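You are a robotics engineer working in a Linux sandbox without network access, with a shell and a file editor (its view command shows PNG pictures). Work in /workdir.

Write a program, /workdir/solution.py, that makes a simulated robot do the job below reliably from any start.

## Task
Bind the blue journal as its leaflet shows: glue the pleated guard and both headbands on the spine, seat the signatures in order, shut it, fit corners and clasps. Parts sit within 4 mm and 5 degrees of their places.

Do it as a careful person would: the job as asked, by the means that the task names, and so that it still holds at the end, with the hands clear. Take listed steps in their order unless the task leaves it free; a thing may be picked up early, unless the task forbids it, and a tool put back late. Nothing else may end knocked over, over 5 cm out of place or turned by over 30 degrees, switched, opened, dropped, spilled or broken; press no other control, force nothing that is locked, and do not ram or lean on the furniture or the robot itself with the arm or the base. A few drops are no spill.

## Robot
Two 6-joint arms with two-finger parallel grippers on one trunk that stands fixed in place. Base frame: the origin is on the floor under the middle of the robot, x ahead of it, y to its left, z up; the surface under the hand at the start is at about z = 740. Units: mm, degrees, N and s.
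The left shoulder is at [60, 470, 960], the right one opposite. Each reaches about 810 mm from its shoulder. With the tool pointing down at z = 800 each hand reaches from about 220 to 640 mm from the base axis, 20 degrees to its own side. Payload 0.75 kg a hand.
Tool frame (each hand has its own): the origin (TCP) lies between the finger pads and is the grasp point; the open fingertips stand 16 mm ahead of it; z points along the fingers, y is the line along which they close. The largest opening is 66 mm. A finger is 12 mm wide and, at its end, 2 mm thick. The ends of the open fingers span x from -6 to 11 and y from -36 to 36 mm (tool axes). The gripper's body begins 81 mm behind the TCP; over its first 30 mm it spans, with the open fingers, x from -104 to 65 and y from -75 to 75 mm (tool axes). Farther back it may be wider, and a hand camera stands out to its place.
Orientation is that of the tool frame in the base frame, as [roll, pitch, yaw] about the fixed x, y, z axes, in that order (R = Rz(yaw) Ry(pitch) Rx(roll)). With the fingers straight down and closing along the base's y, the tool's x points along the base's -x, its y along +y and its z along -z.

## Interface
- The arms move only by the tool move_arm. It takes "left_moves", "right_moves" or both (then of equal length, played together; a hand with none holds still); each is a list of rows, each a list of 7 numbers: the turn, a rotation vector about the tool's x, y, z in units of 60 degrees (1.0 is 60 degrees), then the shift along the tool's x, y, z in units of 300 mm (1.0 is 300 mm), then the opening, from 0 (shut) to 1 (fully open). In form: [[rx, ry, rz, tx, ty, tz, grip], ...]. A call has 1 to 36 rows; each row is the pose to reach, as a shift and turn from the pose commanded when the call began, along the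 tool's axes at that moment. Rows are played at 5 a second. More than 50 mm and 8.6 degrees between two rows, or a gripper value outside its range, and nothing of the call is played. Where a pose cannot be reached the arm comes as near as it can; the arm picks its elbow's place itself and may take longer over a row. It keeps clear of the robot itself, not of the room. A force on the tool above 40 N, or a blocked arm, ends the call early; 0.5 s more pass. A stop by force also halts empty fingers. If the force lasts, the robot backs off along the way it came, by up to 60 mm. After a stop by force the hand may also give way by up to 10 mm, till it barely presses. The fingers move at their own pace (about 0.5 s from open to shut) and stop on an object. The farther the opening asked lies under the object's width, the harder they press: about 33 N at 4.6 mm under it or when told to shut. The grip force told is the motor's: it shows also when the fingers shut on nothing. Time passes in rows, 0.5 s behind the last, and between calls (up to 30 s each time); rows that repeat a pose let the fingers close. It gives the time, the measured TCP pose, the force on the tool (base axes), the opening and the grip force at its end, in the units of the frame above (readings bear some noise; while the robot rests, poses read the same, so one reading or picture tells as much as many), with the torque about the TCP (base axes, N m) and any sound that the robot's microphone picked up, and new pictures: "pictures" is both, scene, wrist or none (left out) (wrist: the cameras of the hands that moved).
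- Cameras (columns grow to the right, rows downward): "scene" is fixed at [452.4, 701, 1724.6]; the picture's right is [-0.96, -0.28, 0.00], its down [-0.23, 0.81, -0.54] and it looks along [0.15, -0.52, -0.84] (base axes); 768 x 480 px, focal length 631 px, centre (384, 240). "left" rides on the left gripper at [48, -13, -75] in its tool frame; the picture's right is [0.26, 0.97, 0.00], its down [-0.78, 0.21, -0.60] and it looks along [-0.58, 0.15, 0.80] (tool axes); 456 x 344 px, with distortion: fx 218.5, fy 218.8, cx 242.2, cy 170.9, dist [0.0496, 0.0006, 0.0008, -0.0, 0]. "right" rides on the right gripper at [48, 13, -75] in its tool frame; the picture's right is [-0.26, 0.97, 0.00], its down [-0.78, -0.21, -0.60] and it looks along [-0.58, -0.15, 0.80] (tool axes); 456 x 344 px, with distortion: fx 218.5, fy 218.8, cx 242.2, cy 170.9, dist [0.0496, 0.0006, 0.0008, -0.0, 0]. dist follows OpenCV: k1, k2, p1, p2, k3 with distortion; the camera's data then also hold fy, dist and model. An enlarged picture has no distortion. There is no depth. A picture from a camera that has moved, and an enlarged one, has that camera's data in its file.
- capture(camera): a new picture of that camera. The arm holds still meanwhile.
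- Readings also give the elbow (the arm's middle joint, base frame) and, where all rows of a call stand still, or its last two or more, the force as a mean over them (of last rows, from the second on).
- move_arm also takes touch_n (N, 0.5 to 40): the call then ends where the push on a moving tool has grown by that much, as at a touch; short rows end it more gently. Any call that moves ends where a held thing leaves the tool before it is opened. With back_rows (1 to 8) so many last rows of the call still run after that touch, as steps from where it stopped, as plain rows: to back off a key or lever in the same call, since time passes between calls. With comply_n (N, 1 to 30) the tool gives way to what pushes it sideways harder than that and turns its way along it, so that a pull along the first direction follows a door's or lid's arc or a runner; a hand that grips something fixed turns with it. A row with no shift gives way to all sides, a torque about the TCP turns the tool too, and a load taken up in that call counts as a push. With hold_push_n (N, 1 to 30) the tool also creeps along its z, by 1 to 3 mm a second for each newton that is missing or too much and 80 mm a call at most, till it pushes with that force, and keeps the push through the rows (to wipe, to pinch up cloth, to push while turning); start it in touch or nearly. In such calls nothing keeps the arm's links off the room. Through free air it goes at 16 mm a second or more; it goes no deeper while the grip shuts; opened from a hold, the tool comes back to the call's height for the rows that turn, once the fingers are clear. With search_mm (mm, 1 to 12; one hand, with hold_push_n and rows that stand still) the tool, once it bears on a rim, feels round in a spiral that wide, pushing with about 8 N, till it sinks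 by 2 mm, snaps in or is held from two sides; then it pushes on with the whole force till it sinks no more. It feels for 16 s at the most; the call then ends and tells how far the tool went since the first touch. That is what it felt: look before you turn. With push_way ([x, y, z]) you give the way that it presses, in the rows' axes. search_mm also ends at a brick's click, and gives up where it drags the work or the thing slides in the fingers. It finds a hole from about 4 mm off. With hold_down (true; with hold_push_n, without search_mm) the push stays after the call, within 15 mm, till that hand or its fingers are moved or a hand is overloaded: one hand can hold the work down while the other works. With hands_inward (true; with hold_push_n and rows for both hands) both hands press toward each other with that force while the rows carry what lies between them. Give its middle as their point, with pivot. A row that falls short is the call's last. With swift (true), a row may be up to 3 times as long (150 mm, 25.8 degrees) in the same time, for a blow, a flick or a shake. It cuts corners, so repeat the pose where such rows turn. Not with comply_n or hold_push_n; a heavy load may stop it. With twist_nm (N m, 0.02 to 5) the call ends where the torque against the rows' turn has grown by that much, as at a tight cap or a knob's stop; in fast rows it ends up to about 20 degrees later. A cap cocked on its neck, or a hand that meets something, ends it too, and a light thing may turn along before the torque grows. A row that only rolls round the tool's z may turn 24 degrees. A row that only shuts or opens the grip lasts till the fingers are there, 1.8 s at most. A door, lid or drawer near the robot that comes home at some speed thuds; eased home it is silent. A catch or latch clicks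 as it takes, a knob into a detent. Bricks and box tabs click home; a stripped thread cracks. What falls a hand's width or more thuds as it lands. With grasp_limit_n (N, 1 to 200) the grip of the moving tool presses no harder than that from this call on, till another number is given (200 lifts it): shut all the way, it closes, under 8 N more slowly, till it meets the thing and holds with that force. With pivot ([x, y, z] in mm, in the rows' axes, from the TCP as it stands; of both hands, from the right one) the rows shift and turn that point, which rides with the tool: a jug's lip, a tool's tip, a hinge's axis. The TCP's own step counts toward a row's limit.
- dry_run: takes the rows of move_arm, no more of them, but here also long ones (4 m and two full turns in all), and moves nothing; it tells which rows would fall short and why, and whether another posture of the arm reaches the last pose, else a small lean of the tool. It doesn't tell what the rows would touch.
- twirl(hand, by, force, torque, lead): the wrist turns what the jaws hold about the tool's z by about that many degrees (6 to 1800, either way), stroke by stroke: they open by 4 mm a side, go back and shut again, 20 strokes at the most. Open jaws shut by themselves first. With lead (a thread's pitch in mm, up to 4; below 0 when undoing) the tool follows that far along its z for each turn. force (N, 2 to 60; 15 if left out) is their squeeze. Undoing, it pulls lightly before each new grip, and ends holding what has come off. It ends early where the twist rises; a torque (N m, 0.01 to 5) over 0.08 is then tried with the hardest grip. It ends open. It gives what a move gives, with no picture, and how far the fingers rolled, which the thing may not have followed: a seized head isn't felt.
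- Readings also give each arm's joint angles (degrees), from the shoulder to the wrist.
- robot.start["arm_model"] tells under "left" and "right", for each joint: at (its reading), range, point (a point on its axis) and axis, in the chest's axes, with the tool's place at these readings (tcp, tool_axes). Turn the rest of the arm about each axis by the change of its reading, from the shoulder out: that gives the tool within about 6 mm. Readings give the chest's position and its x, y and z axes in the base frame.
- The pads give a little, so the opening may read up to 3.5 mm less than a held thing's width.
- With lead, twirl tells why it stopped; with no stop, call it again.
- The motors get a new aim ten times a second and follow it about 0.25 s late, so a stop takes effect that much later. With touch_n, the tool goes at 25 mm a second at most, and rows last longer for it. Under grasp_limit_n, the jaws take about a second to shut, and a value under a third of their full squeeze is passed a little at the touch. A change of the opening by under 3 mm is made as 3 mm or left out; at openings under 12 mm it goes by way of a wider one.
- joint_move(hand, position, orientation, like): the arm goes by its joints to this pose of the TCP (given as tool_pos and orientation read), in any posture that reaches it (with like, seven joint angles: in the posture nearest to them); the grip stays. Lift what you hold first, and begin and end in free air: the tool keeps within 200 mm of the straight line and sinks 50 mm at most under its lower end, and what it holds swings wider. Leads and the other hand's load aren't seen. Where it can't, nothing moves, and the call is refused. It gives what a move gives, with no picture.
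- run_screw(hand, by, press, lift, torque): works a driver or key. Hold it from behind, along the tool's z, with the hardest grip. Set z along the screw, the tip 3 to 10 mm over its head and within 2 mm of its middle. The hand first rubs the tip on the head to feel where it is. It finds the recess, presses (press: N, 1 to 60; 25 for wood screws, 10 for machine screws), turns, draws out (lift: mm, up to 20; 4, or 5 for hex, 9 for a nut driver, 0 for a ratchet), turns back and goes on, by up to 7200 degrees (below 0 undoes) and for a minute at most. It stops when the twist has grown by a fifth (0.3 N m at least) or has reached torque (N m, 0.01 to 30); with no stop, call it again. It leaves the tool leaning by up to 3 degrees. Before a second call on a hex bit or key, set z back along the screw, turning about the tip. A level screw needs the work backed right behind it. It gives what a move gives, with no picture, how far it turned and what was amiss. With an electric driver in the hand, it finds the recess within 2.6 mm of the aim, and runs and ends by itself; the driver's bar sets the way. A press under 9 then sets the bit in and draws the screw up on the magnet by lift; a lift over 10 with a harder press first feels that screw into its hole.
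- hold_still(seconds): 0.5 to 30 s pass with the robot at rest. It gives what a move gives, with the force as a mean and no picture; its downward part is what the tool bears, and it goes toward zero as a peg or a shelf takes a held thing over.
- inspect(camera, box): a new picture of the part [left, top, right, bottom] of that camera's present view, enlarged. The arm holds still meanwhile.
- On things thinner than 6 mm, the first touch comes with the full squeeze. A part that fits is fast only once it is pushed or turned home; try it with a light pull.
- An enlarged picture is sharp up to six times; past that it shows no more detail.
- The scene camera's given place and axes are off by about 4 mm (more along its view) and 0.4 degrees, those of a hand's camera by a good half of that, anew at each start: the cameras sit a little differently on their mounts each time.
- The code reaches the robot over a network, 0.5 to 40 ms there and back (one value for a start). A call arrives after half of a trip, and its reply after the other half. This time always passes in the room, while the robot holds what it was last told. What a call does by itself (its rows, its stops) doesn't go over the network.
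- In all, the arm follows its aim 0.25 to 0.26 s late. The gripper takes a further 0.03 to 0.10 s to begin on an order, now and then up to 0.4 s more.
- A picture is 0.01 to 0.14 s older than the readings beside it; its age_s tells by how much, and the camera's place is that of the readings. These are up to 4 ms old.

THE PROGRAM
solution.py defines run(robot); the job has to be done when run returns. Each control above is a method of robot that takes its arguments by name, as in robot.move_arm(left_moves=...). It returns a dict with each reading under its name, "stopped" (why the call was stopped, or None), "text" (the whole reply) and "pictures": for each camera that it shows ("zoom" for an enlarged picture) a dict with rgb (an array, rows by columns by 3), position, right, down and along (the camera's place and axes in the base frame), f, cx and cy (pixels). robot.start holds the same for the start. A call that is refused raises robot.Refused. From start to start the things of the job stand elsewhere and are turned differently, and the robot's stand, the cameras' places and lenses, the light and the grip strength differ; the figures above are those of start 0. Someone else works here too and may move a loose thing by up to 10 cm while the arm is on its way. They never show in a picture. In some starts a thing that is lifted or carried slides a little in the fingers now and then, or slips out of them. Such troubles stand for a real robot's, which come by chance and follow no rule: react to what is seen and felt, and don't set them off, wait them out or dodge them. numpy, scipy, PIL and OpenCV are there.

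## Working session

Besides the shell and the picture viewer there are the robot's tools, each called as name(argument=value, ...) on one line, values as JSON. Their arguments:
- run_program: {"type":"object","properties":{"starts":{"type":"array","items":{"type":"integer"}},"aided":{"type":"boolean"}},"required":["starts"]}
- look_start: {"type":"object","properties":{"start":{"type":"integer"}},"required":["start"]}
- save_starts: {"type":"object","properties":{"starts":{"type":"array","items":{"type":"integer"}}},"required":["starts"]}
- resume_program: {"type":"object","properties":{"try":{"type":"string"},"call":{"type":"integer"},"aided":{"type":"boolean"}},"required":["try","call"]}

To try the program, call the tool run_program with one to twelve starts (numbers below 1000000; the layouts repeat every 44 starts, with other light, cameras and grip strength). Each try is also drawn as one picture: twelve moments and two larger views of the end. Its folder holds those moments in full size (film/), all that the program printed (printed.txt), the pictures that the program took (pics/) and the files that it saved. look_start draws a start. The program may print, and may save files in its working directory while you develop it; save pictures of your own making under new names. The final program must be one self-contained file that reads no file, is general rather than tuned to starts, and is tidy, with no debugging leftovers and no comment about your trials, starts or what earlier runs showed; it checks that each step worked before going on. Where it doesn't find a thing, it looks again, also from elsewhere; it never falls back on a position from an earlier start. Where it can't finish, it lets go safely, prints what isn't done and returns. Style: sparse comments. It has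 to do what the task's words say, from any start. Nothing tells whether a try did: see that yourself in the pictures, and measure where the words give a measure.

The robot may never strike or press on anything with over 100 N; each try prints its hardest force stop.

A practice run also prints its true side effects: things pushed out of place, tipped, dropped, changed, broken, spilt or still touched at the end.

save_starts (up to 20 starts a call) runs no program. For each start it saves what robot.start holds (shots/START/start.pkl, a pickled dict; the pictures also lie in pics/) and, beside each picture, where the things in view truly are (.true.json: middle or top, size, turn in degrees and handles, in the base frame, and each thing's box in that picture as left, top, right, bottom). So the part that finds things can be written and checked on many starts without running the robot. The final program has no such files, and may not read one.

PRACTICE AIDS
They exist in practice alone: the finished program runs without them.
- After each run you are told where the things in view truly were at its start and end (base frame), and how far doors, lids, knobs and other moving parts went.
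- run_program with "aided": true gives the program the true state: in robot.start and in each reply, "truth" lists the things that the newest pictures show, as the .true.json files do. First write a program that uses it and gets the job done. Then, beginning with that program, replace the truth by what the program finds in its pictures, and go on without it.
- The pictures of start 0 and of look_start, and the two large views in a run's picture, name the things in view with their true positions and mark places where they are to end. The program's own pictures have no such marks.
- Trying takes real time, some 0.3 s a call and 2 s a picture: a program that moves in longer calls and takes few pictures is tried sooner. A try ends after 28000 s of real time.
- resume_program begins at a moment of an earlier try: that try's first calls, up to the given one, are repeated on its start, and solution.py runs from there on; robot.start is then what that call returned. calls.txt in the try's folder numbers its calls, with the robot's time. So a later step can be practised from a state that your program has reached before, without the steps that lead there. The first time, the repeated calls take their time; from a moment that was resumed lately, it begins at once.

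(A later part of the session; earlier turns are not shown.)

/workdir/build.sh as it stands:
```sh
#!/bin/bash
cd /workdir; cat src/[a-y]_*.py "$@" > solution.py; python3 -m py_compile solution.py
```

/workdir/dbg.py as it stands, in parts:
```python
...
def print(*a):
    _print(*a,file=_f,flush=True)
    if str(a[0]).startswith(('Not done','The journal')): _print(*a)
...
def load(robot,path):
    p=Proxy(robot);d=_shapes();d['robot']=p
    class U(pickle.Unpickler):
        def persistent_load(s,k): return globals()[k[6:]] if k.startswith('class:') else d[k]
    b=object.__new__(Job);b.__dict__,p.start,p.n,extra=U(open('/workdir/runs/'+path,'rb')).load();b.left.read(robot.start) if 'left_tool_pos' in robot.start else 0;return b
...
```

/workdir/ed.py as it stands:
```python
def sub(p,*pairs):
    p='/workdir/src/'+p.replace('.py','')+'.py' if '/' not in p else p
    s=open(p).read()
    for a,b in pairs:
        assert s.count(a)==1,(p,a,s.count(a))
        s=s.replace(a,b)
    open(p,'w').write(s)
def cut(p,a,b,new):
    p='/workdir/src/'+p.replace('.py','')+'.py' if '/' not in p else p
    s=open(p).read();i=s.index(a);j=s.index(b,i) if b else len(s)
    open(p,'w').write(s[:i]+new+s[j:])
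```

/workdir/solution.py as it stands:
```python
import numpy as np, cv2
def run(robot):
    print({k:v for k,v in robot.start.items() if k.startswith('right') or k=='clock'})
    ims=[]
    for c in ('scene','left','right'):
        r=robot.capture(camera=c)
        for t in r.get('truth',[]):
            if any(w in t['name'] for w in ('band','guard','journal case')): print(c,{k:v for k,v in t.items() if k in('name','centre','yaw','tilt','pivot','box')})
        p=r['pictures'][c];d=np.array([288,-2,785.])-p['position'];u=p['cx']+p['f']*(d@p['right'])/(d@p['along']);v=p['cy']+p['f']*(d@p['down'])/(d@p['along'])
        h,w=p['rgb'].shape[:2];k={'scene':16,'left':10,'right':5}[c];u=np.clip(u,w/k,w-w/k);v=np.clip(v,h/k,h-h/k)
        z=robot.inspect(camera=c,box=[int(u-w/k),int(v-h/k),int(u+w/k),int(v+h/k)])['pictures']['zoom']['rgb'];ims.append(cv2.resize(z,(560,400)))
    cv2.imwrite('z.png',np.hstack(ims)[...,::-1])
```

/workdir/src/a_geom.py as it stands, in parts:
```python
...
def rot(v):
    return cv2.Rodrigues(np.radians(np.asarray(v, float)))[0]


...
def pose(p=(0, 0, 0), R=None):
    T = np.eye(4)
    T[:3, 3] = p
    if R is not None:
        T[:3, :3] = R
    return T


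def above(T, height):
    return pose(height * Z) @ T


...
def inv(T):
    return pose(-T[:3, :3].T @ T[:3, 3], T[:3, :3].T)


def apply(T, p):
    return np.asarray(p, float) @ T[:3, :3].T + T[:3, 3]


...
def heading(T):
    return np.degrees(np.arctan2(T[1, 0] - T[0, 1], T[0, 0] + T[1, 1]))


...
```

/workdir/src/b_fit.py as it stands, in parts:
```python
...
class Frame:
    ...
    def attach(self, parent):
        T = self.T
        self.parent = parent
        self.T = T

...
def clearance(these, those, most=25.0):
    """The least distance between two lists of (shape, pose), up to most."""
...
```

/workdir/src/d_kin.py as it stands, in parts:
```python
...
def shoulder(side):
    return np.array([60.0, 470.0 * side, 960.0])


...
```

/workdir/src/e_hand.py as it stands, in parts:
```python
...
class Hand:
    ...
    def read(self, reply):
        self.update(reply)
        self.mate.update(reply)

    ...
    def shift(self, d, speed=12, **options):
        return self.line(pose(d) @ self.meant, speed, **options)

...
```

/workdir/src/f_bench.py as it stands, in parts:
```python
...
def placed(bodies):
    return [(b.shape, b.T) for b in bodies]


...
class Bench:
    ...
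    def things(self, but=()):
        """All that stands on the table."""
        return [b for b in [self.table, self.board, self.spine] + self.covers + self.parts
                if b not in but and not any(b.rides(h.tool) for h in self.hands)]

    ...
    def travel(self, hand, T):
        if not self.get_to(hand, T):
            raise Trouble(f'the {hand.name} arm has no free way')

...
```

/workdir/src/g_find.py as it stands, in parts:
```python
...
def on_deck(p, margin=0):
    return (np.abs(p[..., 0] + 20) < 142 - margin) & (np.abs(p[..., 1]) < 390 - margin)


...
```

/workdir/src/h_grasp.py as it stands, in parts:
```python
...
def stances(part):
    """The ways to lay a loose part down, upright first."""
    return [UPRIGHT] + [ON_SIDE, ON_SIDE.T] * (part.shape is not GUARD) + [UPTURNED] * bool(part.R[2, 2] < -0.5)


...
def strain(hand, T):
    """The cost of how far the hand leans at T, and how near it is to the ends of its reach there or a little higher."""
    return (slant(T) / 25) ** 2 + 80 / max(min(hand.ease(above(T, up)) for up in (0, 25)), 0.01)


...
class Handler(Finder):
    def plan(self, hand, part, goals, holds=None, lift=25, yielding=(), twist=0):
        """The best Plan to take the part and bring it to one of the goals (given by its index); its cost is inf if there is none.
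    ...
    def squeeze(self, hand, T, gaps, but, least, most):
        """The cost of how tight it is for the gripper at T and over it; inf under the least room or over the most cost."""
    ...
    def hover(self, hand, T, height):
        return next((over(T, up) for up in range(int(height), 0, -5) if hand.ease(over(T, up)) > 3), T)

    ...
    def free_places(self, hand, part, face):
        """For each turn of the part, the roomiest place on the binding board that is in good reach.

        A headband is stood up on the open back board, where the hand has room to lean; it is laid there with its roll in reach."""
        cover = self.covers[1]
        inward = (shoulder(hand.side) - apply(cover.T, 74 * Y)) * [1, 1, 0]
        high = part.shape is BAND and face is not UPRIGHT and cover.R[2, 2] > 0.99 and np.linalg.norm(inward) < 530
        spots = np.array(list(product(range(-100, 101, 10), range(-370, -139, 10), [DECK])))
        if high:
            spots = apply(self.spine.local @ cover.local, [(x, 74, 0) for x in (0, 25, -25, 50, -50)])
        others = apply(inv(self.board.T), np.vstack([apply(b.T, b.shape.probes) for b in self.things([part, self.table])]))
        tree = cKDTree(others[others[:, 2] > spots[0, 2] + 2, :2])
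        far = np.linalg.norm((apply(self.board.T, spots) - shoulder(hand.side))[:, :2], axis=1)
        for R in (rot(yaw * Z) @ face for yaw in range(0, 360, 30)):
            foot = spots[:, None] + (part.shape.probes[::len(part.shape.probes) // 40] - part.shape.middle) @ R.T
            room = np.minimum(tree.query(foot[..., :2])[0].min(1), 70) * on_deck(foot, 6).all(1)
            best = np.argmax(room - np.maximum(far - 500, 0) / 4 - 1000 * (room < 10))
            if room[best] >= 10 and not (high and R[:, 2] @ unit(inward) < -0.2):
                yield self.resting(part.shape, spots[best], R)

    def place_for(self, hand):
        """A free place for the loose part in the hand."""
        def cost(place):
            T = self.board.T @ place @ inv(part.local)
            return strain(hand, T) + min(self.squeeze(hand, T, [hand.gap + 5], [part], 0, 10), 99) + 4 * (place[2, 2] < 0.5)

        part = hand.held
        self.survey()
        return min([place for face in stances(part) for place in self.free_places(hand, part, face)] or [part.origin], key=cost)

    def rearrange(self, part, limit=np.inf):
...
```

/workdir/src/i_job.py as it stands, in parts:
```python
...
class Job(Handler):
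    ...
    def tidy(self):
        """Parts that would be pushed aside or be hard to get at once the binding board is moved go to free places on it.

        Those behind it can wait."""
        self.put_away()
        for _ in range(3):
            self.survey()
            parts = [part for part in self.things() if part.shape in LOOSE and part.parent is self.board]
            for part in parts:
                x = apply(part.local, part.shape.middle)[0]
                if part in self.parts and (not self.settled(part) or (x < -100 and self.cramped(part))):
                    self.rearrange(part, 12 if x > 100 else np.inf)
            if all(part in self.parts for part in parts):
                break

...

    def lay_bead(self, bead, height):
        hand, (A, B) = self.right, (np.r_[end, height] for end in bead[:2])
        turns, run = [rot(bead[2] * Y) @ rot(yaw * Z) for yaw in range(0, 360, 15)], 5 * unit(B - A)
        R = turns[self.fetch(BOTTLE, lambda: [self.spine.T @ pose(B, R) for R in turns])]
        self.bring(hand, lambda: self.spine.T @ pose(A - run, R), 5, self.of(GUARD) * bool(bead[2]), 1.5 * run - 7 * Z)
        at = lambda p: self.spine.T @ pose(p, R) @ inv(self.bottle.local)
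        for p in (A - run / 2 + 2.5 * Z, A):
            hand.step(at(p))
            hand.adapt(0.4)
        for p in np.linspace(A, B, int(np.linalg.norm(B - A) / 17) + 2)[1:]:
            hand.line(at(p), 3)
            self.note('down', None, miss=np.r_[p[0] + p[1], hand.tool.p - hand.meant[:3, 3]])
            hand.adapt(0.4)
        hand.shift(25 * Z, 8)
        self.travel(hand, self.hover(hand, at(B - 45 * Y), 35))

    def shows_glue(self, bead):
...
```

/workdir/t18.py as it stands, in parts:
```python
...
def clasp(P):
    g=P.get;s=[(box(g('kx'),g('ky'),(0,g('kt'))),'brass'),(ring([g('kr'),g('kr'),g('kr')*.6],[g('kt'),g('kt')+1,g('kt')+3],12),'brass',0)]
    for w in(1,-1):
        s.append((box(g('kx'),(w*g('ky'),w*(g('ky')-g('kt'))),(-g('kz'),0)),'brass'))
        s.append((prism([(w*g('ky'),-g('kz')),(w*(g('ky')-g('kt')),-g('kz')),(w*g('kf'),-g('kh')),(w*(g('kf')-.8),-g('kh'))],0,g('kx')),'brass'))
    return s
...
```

View /workdir/v/m.png

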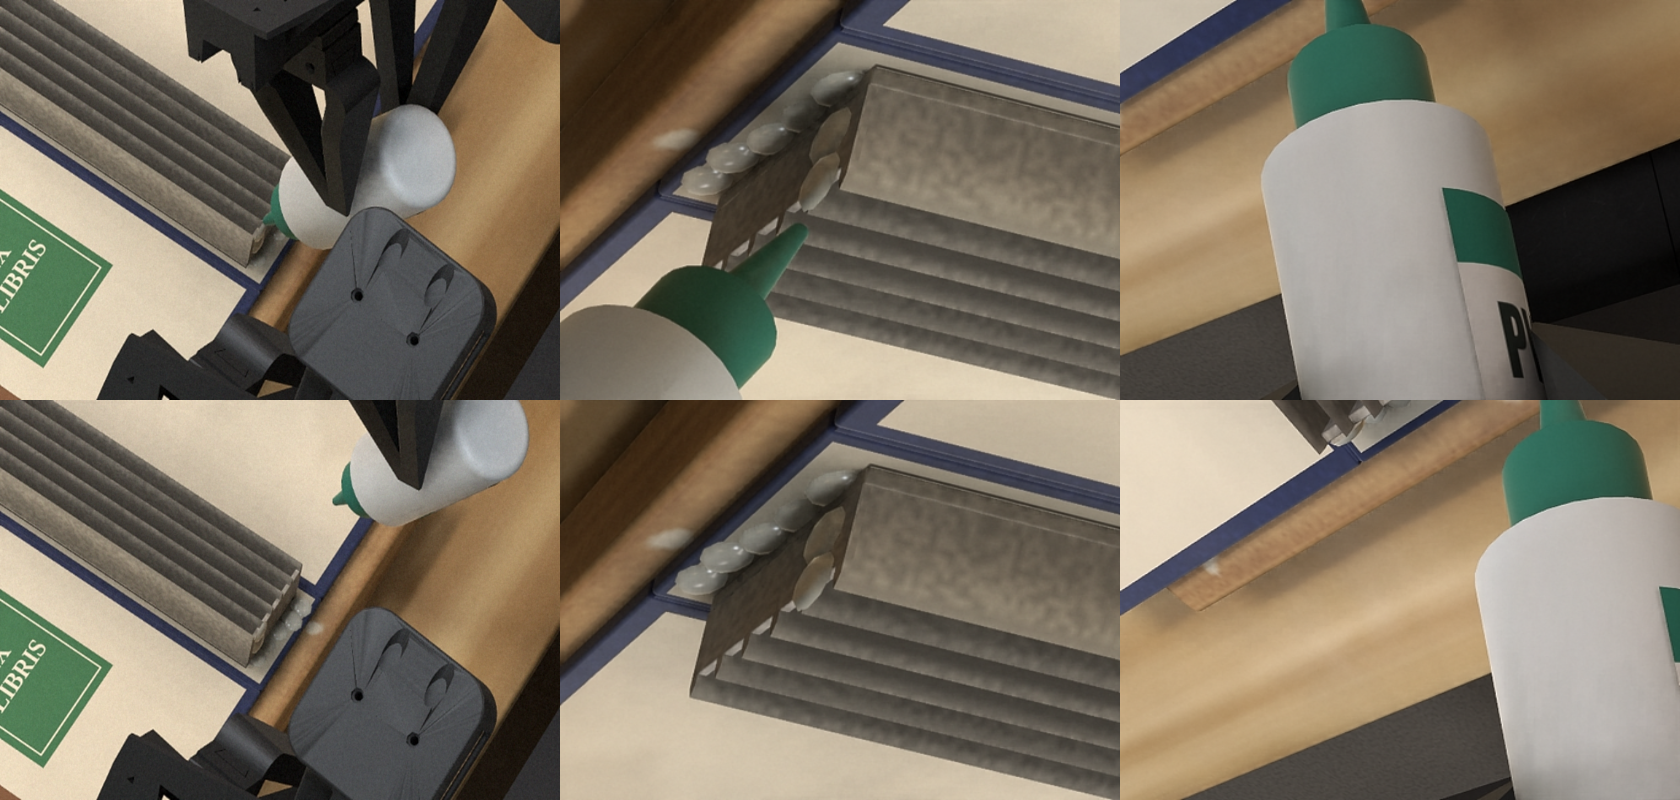

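```bash
cd /workdir && cp -r src src_ctx16
cat > e25.py <<'EOF'
from ed import *
sub('i_job',("""        hand.shift(25 * Z, 8)
        self.travel(hand, self.hover(hand, at(B - 45 * Y), 35))
""","""        hand.shift(10 * self.spine.R @ rot(1.5 * bead[2] * Y) @ Z, 4)
        hand.shift(18 * Z, 8)
        self.travel(hand, self.hover(hand, at(B - 45 * Y), 35))
"""),("""    def lay_bead(self, bead, height):
""","""    def lay_bead(self, bead, height):
        \"\"\"The nozzle leaves slantwise: glue on the guard's end would catch the headband before it is down.\"\"\"
"""),("""            for part in parts:
                x = apply(part.local""","""            for part in sorted(parts, key=lambda part: part.shape is not GUARD):
                x = apply(part.local"""),
("""        Those behind it can wait.\"\"\"""","""        The guard, which needs the most room, goes first; those behind the board can wait.\"\"\""""))
sub('h_grasp',("""        tree = cKDTree(others[others[:, 2] > spots[0, 2] + 2, :2])
        far = np.linalg.norm((apply(self.board.T, spots) - shoulder(hand.side))[:, :2], axis=1)
        for R in (rot(yaw * Z) @ face for yaw in range(0, 360, 30)):
            foot = spots[:, None] + (part.shape.probes[::len(part.shape.probes) // 40] - part.shape.middle) @ R.T
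            room = np.minimum(tree.query(foot[..., :2])[0].min(1), 70) * on_deck(foot, 6).all(1)
            best = np.argmax(room - np.maximum(far - 500, 0) / 4 - 1000 * (room < 10))
            if room[best] >= 10 and not""","""        others = np.unique(others[others[:, 2] > spots[0, 2] + 2].round() * [1, 1, 0], axis=0)
        far = np.linalg.norm((apply(self.board.T, spots) - shoulder(hand.side))[:, :2], axis=1)
        half = np.abs(face @ (part.shape.high - part.shape.middle))
        for turn in (rot(yaw * Z) for yaw in range(0, 360, 30)):
            R, beyond = turn @ face, np.abs((others @ turn)[:, :2] - (spots @ turn)[:, None, :2]) - half[:2]
            room = np.linalg.norm(beyond.clip(0), axis=2).min(1, initial=70) * on_deck(spots[:, None] + box(*half) @ turn.T, 6).all(1)
            best = np.argmax(room - np.maximum(far - 500, 0) / 4 - 1000 * (room < 8))
            if room[best] >= 8 and not"""),
("""        \"\"\"A free place for the loose part in the hand.\"\"\"
        def cost(place):
            T = self.board.T @ place @ inv(part.local)
            return strain(hand, T) + min(self.squeeze(hand, T, [hand.gap + 5], [part], 0, 10), 99) + 4 * (place[2, 2] < 0.5)
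""","""        \"\"\"A free place for the loose part in the hand; if none is in reach, the one that it came from.\"\"\"
        def cost(place):
            T = self.board.T @ place @ inv(part.local)
            return strain(hand, T) + min(self.squeeze(hand, T, [hand.gap + 5], [part], 0, 10), 99) + 4 * (place[2, 2] < 0.5)
"""),
("""        return min([place for face in stances(part) for place in self.free_places(hand, part, face)] or [part.origin], key=cost)
""","""        places = [place for face in stances(part) for place in self.free_places(hand, part, face)]
        return min(places + [part.origin], key=lambda place: cost(place) + 60 * (place is part.origin))
"""))
EOF
python3 e25.py; grep -n 'cKDTree' src/*.py; sed -n 1,60p rep.py; grep -n 'class Shape' -A48 src/a_geom.py
```

```text
src/a_geom.py:13:from scipy.spatial import ConvexHull, cKDTree
# offline replay of logged views
import pickle,glob,sys,time
exec(open('/workdir/dev.py').read())
def getlog(s):
    d=s if '/' in str(s) else sorted(glob.glob(f'/workdir/runs/*_start{s}'))[-1]
    return pickle.load(open(d+'/log.pkl','rb'))
def getview(l):
    p=l['pic'];return View(dict(rgb=cv2.imdecode(p['jpg'],1),f=p['f'],cx=p['cx'],cy=p['cy']),Frame(l['cam']))
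SH={'table':TABLE,'binding board':BOARD,'case':SPINE,'front board':FRONT,'back board':BACK,'corner':CORNER,'glue bottle':BOTTLE,'pleated guard':GUARD,'headband':BAND,'clasp':CLASP,'arm':LIMB,**{f'{c} signature':s for c,s in SIGNATURES.items()}}
def getbench(l,skip=()):
    b=object.__new__(Job);W=[];nf=0;npalm=0
    for n,T in l['world']:
        if n=='finger': s=FINGERS[nf%2];nf+=1
        elif n=='palm': s=palm_shape((1,-1)[npalm]);npalm+=1
        else: s=SH[n]
        if n not in skip: W.append(Body(n,s,T))
    b.table,b.board,b.spine=W[:3];b.covers=W[3:5];b.everything=lambda:W;b.parts=[];b.W=W
    for x in W[2:]: x.attach(b.board)
    return b
def brief(b,p):
    T=inv(b.board.T)@p.T
    return f"{np.round(apply(T,p.shape.middle),1)} y{np.degrees(np.arctan2(T[1,1],T[0,1]))%180:.0f} T{np.degrees(np.arccos(min(T[2,2],1))):.0f}"
def overlay(v,edges):
    im=cv2.resize(v.rgb,None,fx=1.5,fy=1.5,interpolation=cv2.INTER_CUBIC);S=1.5
    for e in edges:
        if e.view is v:
            for (a,b),w in zip(v.project(e.points())[0],e.match(1.0)[1]): cv2.circle(im,(int(((a+.5)*S-.5)*16),int(((b+.5)*S-.5)*16)),16,(0,255,0) if w>.5 else (255,0,255),-1,cv2.LINE_AA,4)
    return im
```

```bash
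cd /workdir && sed -i 's/half = np.abs(face @ (part.shape.high - part.shape.middle))/half = np.abs(face) @ (part.shape.high - part.shape.middle)/' src/h_grasp.py && sed -i 's/from scipy.spatial import ConvexHull, cKDTree/from scipy.spatial import ConvexHull/' src/a_geom.py && grep -n 'class Shape' -A52 src/b_fit.py | cut -c1-170; grep -n 'def clearance' -A22 src/*.py | cut -c1-190; cat dev.py; sed -n '120,140p' dbg.py
```

```text
23:class Shape:
24-    """A union of convex solids, each given as (points, stuff[, weight of its edges])."""
25-
26-    def __init__(self, solids, step=0.5):
27-        planes, pts, dirs, order, weight, probes = [], [], [], [], [], []
28-        for solid in solids:
29-            corners, w = np.asarray(solid[0], float), solid[2] if len(solid) > 2 else 1.0
30-            hull = ConvexHull(corners)
31-            eq = hull.equations
32-            planes.append(eq[np.unique(eq.round(3) + 0.0, axis=0, return_index=True)[1]])
33-            for i, (tri, beside) in enumerate(zip(hull.simplices, hull.neighbors)):
34-                for k, j in enumerate(beside):
35-                    if j > i and eq[i, :3] @ eq[j, :3] < 0.999:
36-                        a, b = corners[np.delete(tri, k)]
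37-                        length = np.linalg.norm(b - a)
38-                        probes.append(np.linspace(a, b, int(length / 2.5) + 2))
39-                        n = max(int(length / step), 1) if w else 0
40-                        pts.append(a + np.outer((np.arange(n) + 0.5) / max(n, 1), b - a))
41-                        dirs.append(np.tile((b - a) / max(n, 1), (n, 1)))
42-                        order.append(np.arange(n) - n // 2)
43-                        weight.append(np.full(n, w))
44-        most = max(map(len, planes))
45-        self.planes = np.array([np.vstack([p] + [p[:1]] * (most - len(p))) for p in planes], np.float32)
46-        self.stuff = np.array([STUFF.index(s[1]) for s in solids])
47-        self.corners = np.vstack([s[0] for s in solids])
48-        self.low, self.high = self.corners.min(0), self.corners.max(0)
49-        self.boxes = np.array([(np.min(s[0], 0), np.max(s[0], 0)) for s in solids])
50-        self.pts, self.dirs, self.order, self.weight, self.probes = map(np.concatenate, (pts, dirs, order, weight, probes))
51-        self.middle, self.radius = (self.low + self.high) / 2, np.linalg.norm(self.high - self.low) / 2
52-
53-    def distance(self, p, most):
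54-        """How near the nearest of the points comes, up to most; below 0 it is inside."""
55-        p = p[((p > self.low - most) & (p < self.high + most)).all(1)]
56-        for planes, (low, high) in zip(self.planes, self.boxes) if len(p) else ():
57-            outside = np.maximum(low - p, p - high)
58-            near = outside.max(1) < most
59-            if near.any():
60-                d = (p[near] @ planes[:, :3].T + planes[:, 3]).max(1)
61-                most = min(most, np.where(d > 0, np.maximum(d, np.linalg.norm(outside[near].clip(0), axis=1)), d).min())
62-        return most
63-
64-    def cast(self, eye, rays):
65-        """Distance, normal and stuff of the first hit of each ray."""
66-        depth, normal, stuff = np.full(len(rays), np.inf), np.zeros((len(rays), 3)), np.full(len(rays), -1)
67-        safe = np.where(np.abs(rays) < 1e-9, 1e-9, rays)
68-        a, b = (self.low - 0.1 - eye) / safe, (self.high + 0.1 - eye) / safe
69-        near = np.flatnonzero(np.maximum(a, b).min(1) > np.maximum(np.minimum(a, b).max(1), 0))
70-        if len(near):
71-            faces = self.planes.transpose(1, 0, 2)
72-            slope = faces[..., :3] @ rays[near].T.astype(np.float32) + np.float32(1e-12)
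73-            t = -(faces[..., :3] @ eye + faces[..., 3]).astype(np.float32)[..., None] / slope
74-            entry = np.where(slope < 0, t, -np.inf)
75-            first = entry.max(0)
src/b_fit.py:135:def clearance(these, those, most=25.0):
src/b_fit.py-136-    """The least distance between two lists of (shape, pose), up to most."""
src/b_fit.py-137-    for a, A in these:
src/b_fit.py-138-        back = inv(A)
src/b_fit.py-139-        for b, B in those:
src/b_fit.py-140-            D = back @ B
src/b_fit.py-141-            centre = apply(D, b.middle)
src/b_fit.py-142-            if np.linalg.norm(np.maximum(a.low - centre, centre - a.high).clip(0)) < b.radius + most:
src/b_fit.py-143-                most = b.distance(apply(inv(D), a.probes), most)
src/b_fit.py-144-                most = a.distance(apply(D, b.probes), most) if b is not TABLE else most
src/b_fit.py-145-            if most < -1:
src/b_fit.py-146-                return most
src/b_fit.py-147-    return most
src/b_fit.py-148-
src/b_fit.py-149-
src/b_fit.py-150-class View:
src/b_fit.py-151-    """A picture without distortion, taken from a camera frame."""
src/b_fit.py-152-
src/b_fit.py-153-    def __init__(self, picture, camera):
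src/b_fit.py-154-        self.camera, self.f = camera, picture['f']
src/b_fit.py-155-        self.centre = np.array([picture['cx'], picture['cy']]) - 0.5
src/b_fit.py-156-        self.rgb = np.ascontiguousarray(picture['rgb'])
src/b_fit.py-157-        self.size = np.array(self.rgb.shape[1::-1])
import glob,pickle,time,json,sys
for f in sorted(glob.glob('/workdir/src/[a-y]_*.py')): exec(compile(open(f).read(),f,'exec'))
from PIL import Image
np.set_printoptions(precision=2,suppress=True,linewidth=170)
def campose(p): return pose(p['position'],Rotation.from_matrix(np.array([p['right'],p['down'],p['along']]).T).as_matrix())
def draw(view,bodies,world=None,S=2,fit=None):
    im=cv2.resize(view.rgb,None,fx=S,fy=S,interpolation=cv2.INTER_CUBIC)
    for e in outline([view],bodies,world or bodies,most=600):
        e.measure(4);t=e.match(1.0)[1]
        for (u,v),w in zip(e.uv,t): cv2.circle(im,(int(((u+.5)*S-.5)*16),int(((v+.5)*S-.5)*16)),14,(0,255,0) if w>.5 else (255,0,255),-1,cv2.LINE_AA,4)
    return im
def sheet(ims,cols=2,out='/workdir/v/m.png',scale=1):
    if scale!=1: ims=[cv2.resize(i,None,fx=scale,fy=scale,interpolation=cv2.INTER_AREA) for i in ims]
    w=max(i.shape[1] for i in ims);h=max(i.shape[0] for i in ims)
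    M=np.zeros((h*((len(ims)+cols-1)//cols),w*min(cols,len(ims)),3),np.uint8)
    for k,i in enumerate(ims): M[k//cols*h:k//cols*h+i.shape[0],k%cols*w:k%cols*w+i.shape[1]]=i
    Image.fromarray(M).save(out)
def toolpose(r,h): return pose(r[h+'_tool_pos'],Rotation.from_euler('xyz',r[h+'_orientation'],degrees=True).as_matrix())
def plot(rows,out='/workdir/v/m.png',W=1400,H=170):
    M=np.full((H*len(rows),W,3),255,np.uint8)
    for r,ser in enumerate(rows):
        lo=min(np.min(s) for s in ser);hi=max(np.max(s) for s in ser)+1e-9
        yy=lambda v:int(r*H+H-8-(v-lo)/(hi-lo)*(H-16))
        st=10**np.floor(np.log10(hi-lo));st=st/2 if (hi-lo)/st<3 else st
        for g in np.arange(np.ceil(lo/st)*st,hi,st): cv2.line(M,(40,yy(g)),(W,yy(g)),(220,220,220));cv2.putText(M,f'{g:.3g}',(0,yy(g)+4),0,.35,(0,0,0))
        for s,c in zip(ser,[(0,0,0),(255,0,0),(0,150,0),(0,0,255),(200,0,200),(0,180,180)]):
            P=np.array([(int(40+i*(W-50)/max(len(s)-1,1)),yy(v)) for i,v in enumerate(s)],np.int32)
            cv2.polylines(M,[P],False,c,1,cv2.LINE_AA)
            for p in P: cv2.circle(M,tuple(p.tolist()),2,c,-1)
        cv2.line(M,(0,r*H),(W,r*H),(0,0,0))
    Image.fromarray(M).save(out)
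    except Exception: print(traceback.format_exc());raise
    finally: dump()
AIDED=[0]
def run(robot):
    AIDED[0]='truth' in robot.start
    finish(Job(Proxy(robot)))
```

```bash
cd /workdir && cat > t100.py <<'EOF'
import os,builtins
exec(open('/workdir/dev.py').read());os.chdir('/tmp');exec(open('/workdir/dbg.py').read());print=builtins.print
class R: start={};Refused=KeyError
b=load(R,'073_start1143/ck_2_192.pkl')
g=b.left.held;b.left.held=None;g.attach(b.board);g.local=g.origin
c=[p for p in b.of(CLASP) if p.local[0,3]<-50][0];was=c.local
for name,loc in (('clasp moved first',was),('clasp where it lay',pose([114,-219,-10],rot(122*Z)))):
    c.local=loc;print(name)
    for hand in b.hands:
        t=time.time();pl=list(b.free_places(hand,g,UPRIGHT));t=time.time()-t
        print(hand.name,f'{t:.2f}s',[(p[:2,3].round().tolist(),round(heading(p)),round(clearance([(GUARD,b.board.T@above(p,1))],placed([x for x in b.things([g,b.table,b.board])]),70),1)) for p in pl][:6])
        b.plan(hand,g,[b.board.T@p for p in pl],SPARE_HOLDS[GUARD])
EOF
python3 t100.py
```

```text
clasp moved first
left 0.95s []
  plan what=pleated guard n=0.00
right 0.86s []
  plan what=pleated guard n=0.00
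clasp where it lay
left 0.90s [([-100.0, -180.0], 120, np.float64(17.5)), ([-80.0, -230.0], 150, np.float64(10.0)), ([-100.0, -180.0], -60, np.float64(17.5)), ([-80.0, -230.0], -30, np.float64(10.0))]
  plan what=pleated guard n=409.00 cost=3.22 awk=2.97 slants=[10.1 10.0] at=[0.0 0.0 9.0] open=57.40
right 0.89s [([-100.0, -190.0], 120, np.float64(16.6)), ([-60.0, -240.0], 150, np.float64(11.4)), ([-100.0, -190.0], -60, np.float64(16.6)), ([-60.0, -240.0], -30, np.float64(11.4))]
  plan what=pleated guard n=346.00 cost=9.63 awk=5.72 slants=[24.9 25.0] at=[-40.0 0.0 9.0] open=57.40
```

```bash
cd /workdir && for d in runs/0[5-7]*_start*; do [ -f $d/log.txt ] || continue; s=${d##*start}; n=$(sed -n '/^== 1/,/^== 3/p' $d/log.txt | grep -c 'take .*what=guard'); m=$(sed -n '/^== 1 /,/^== 3/p' $d/log.txt | grep -c '  take '); echo "$((s%44)) g$n t$m"; done | sort -n | awk '{a[$1]=a[$1]" "$2$3} END{for(k=0;k<44;k++) print k":"a[k]}' | paste - - - -; ./build.sh dbg.py
```

```text
0: g0t1 g0t1 g0t1	1: g0t2 g0t2 g0t2	2: g1t1 g1t2	3: g0t0 g0t0 g0t0 g0t0 g0t0
4: g0t2 g0t2 g0t2	5: g1t2 g1t2 g1t2	6: g0t1 g0t1 g0t1	7: g0t0 g0t0 g0t0
8: g0t0 g0t0	9: g0t3 g0t3	10: g0t1 g0t1 g0t1	11: g0t3 g0t3 g0t3
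12: g0t1 g0t2	13: g0t0 g0t0 g0t0 g0t0	14: g0t1 g0t1 g0t2	15: g0t1 g0t1
16: g0t3 g0t3	17: g0t2 g0t2 g0t2	18: g0t2 g0t3	19: g0t1 g0t1 g0t1
20: g0t2 g0t2 g0t3	21: g0t1 g0t2	22: g0t0 g0t0	23: g0t0 g0t0
24: g0t1 g0t1	25: g1t1 g1t2 g1t2	26: g0t1 g0t2	27: g0t1 g0t1
28: g0t0 g1t1 g1t1 g1t2	29: g0t2	30: g0t1	31: g0t2 g0t2 g0t2
32: g0t1 g0t1	33: g0t0 g0t0 g0t3 g0t3 g1t1 g1t4 g1t4	34: g0t2 g0t2	35:
36: g0t2	37:	38:	39: g0t1
40: g0t1	41: g0t2 g0t2 g0t2 g0t3	42: g0t5	43: g0t1 g1t2
```

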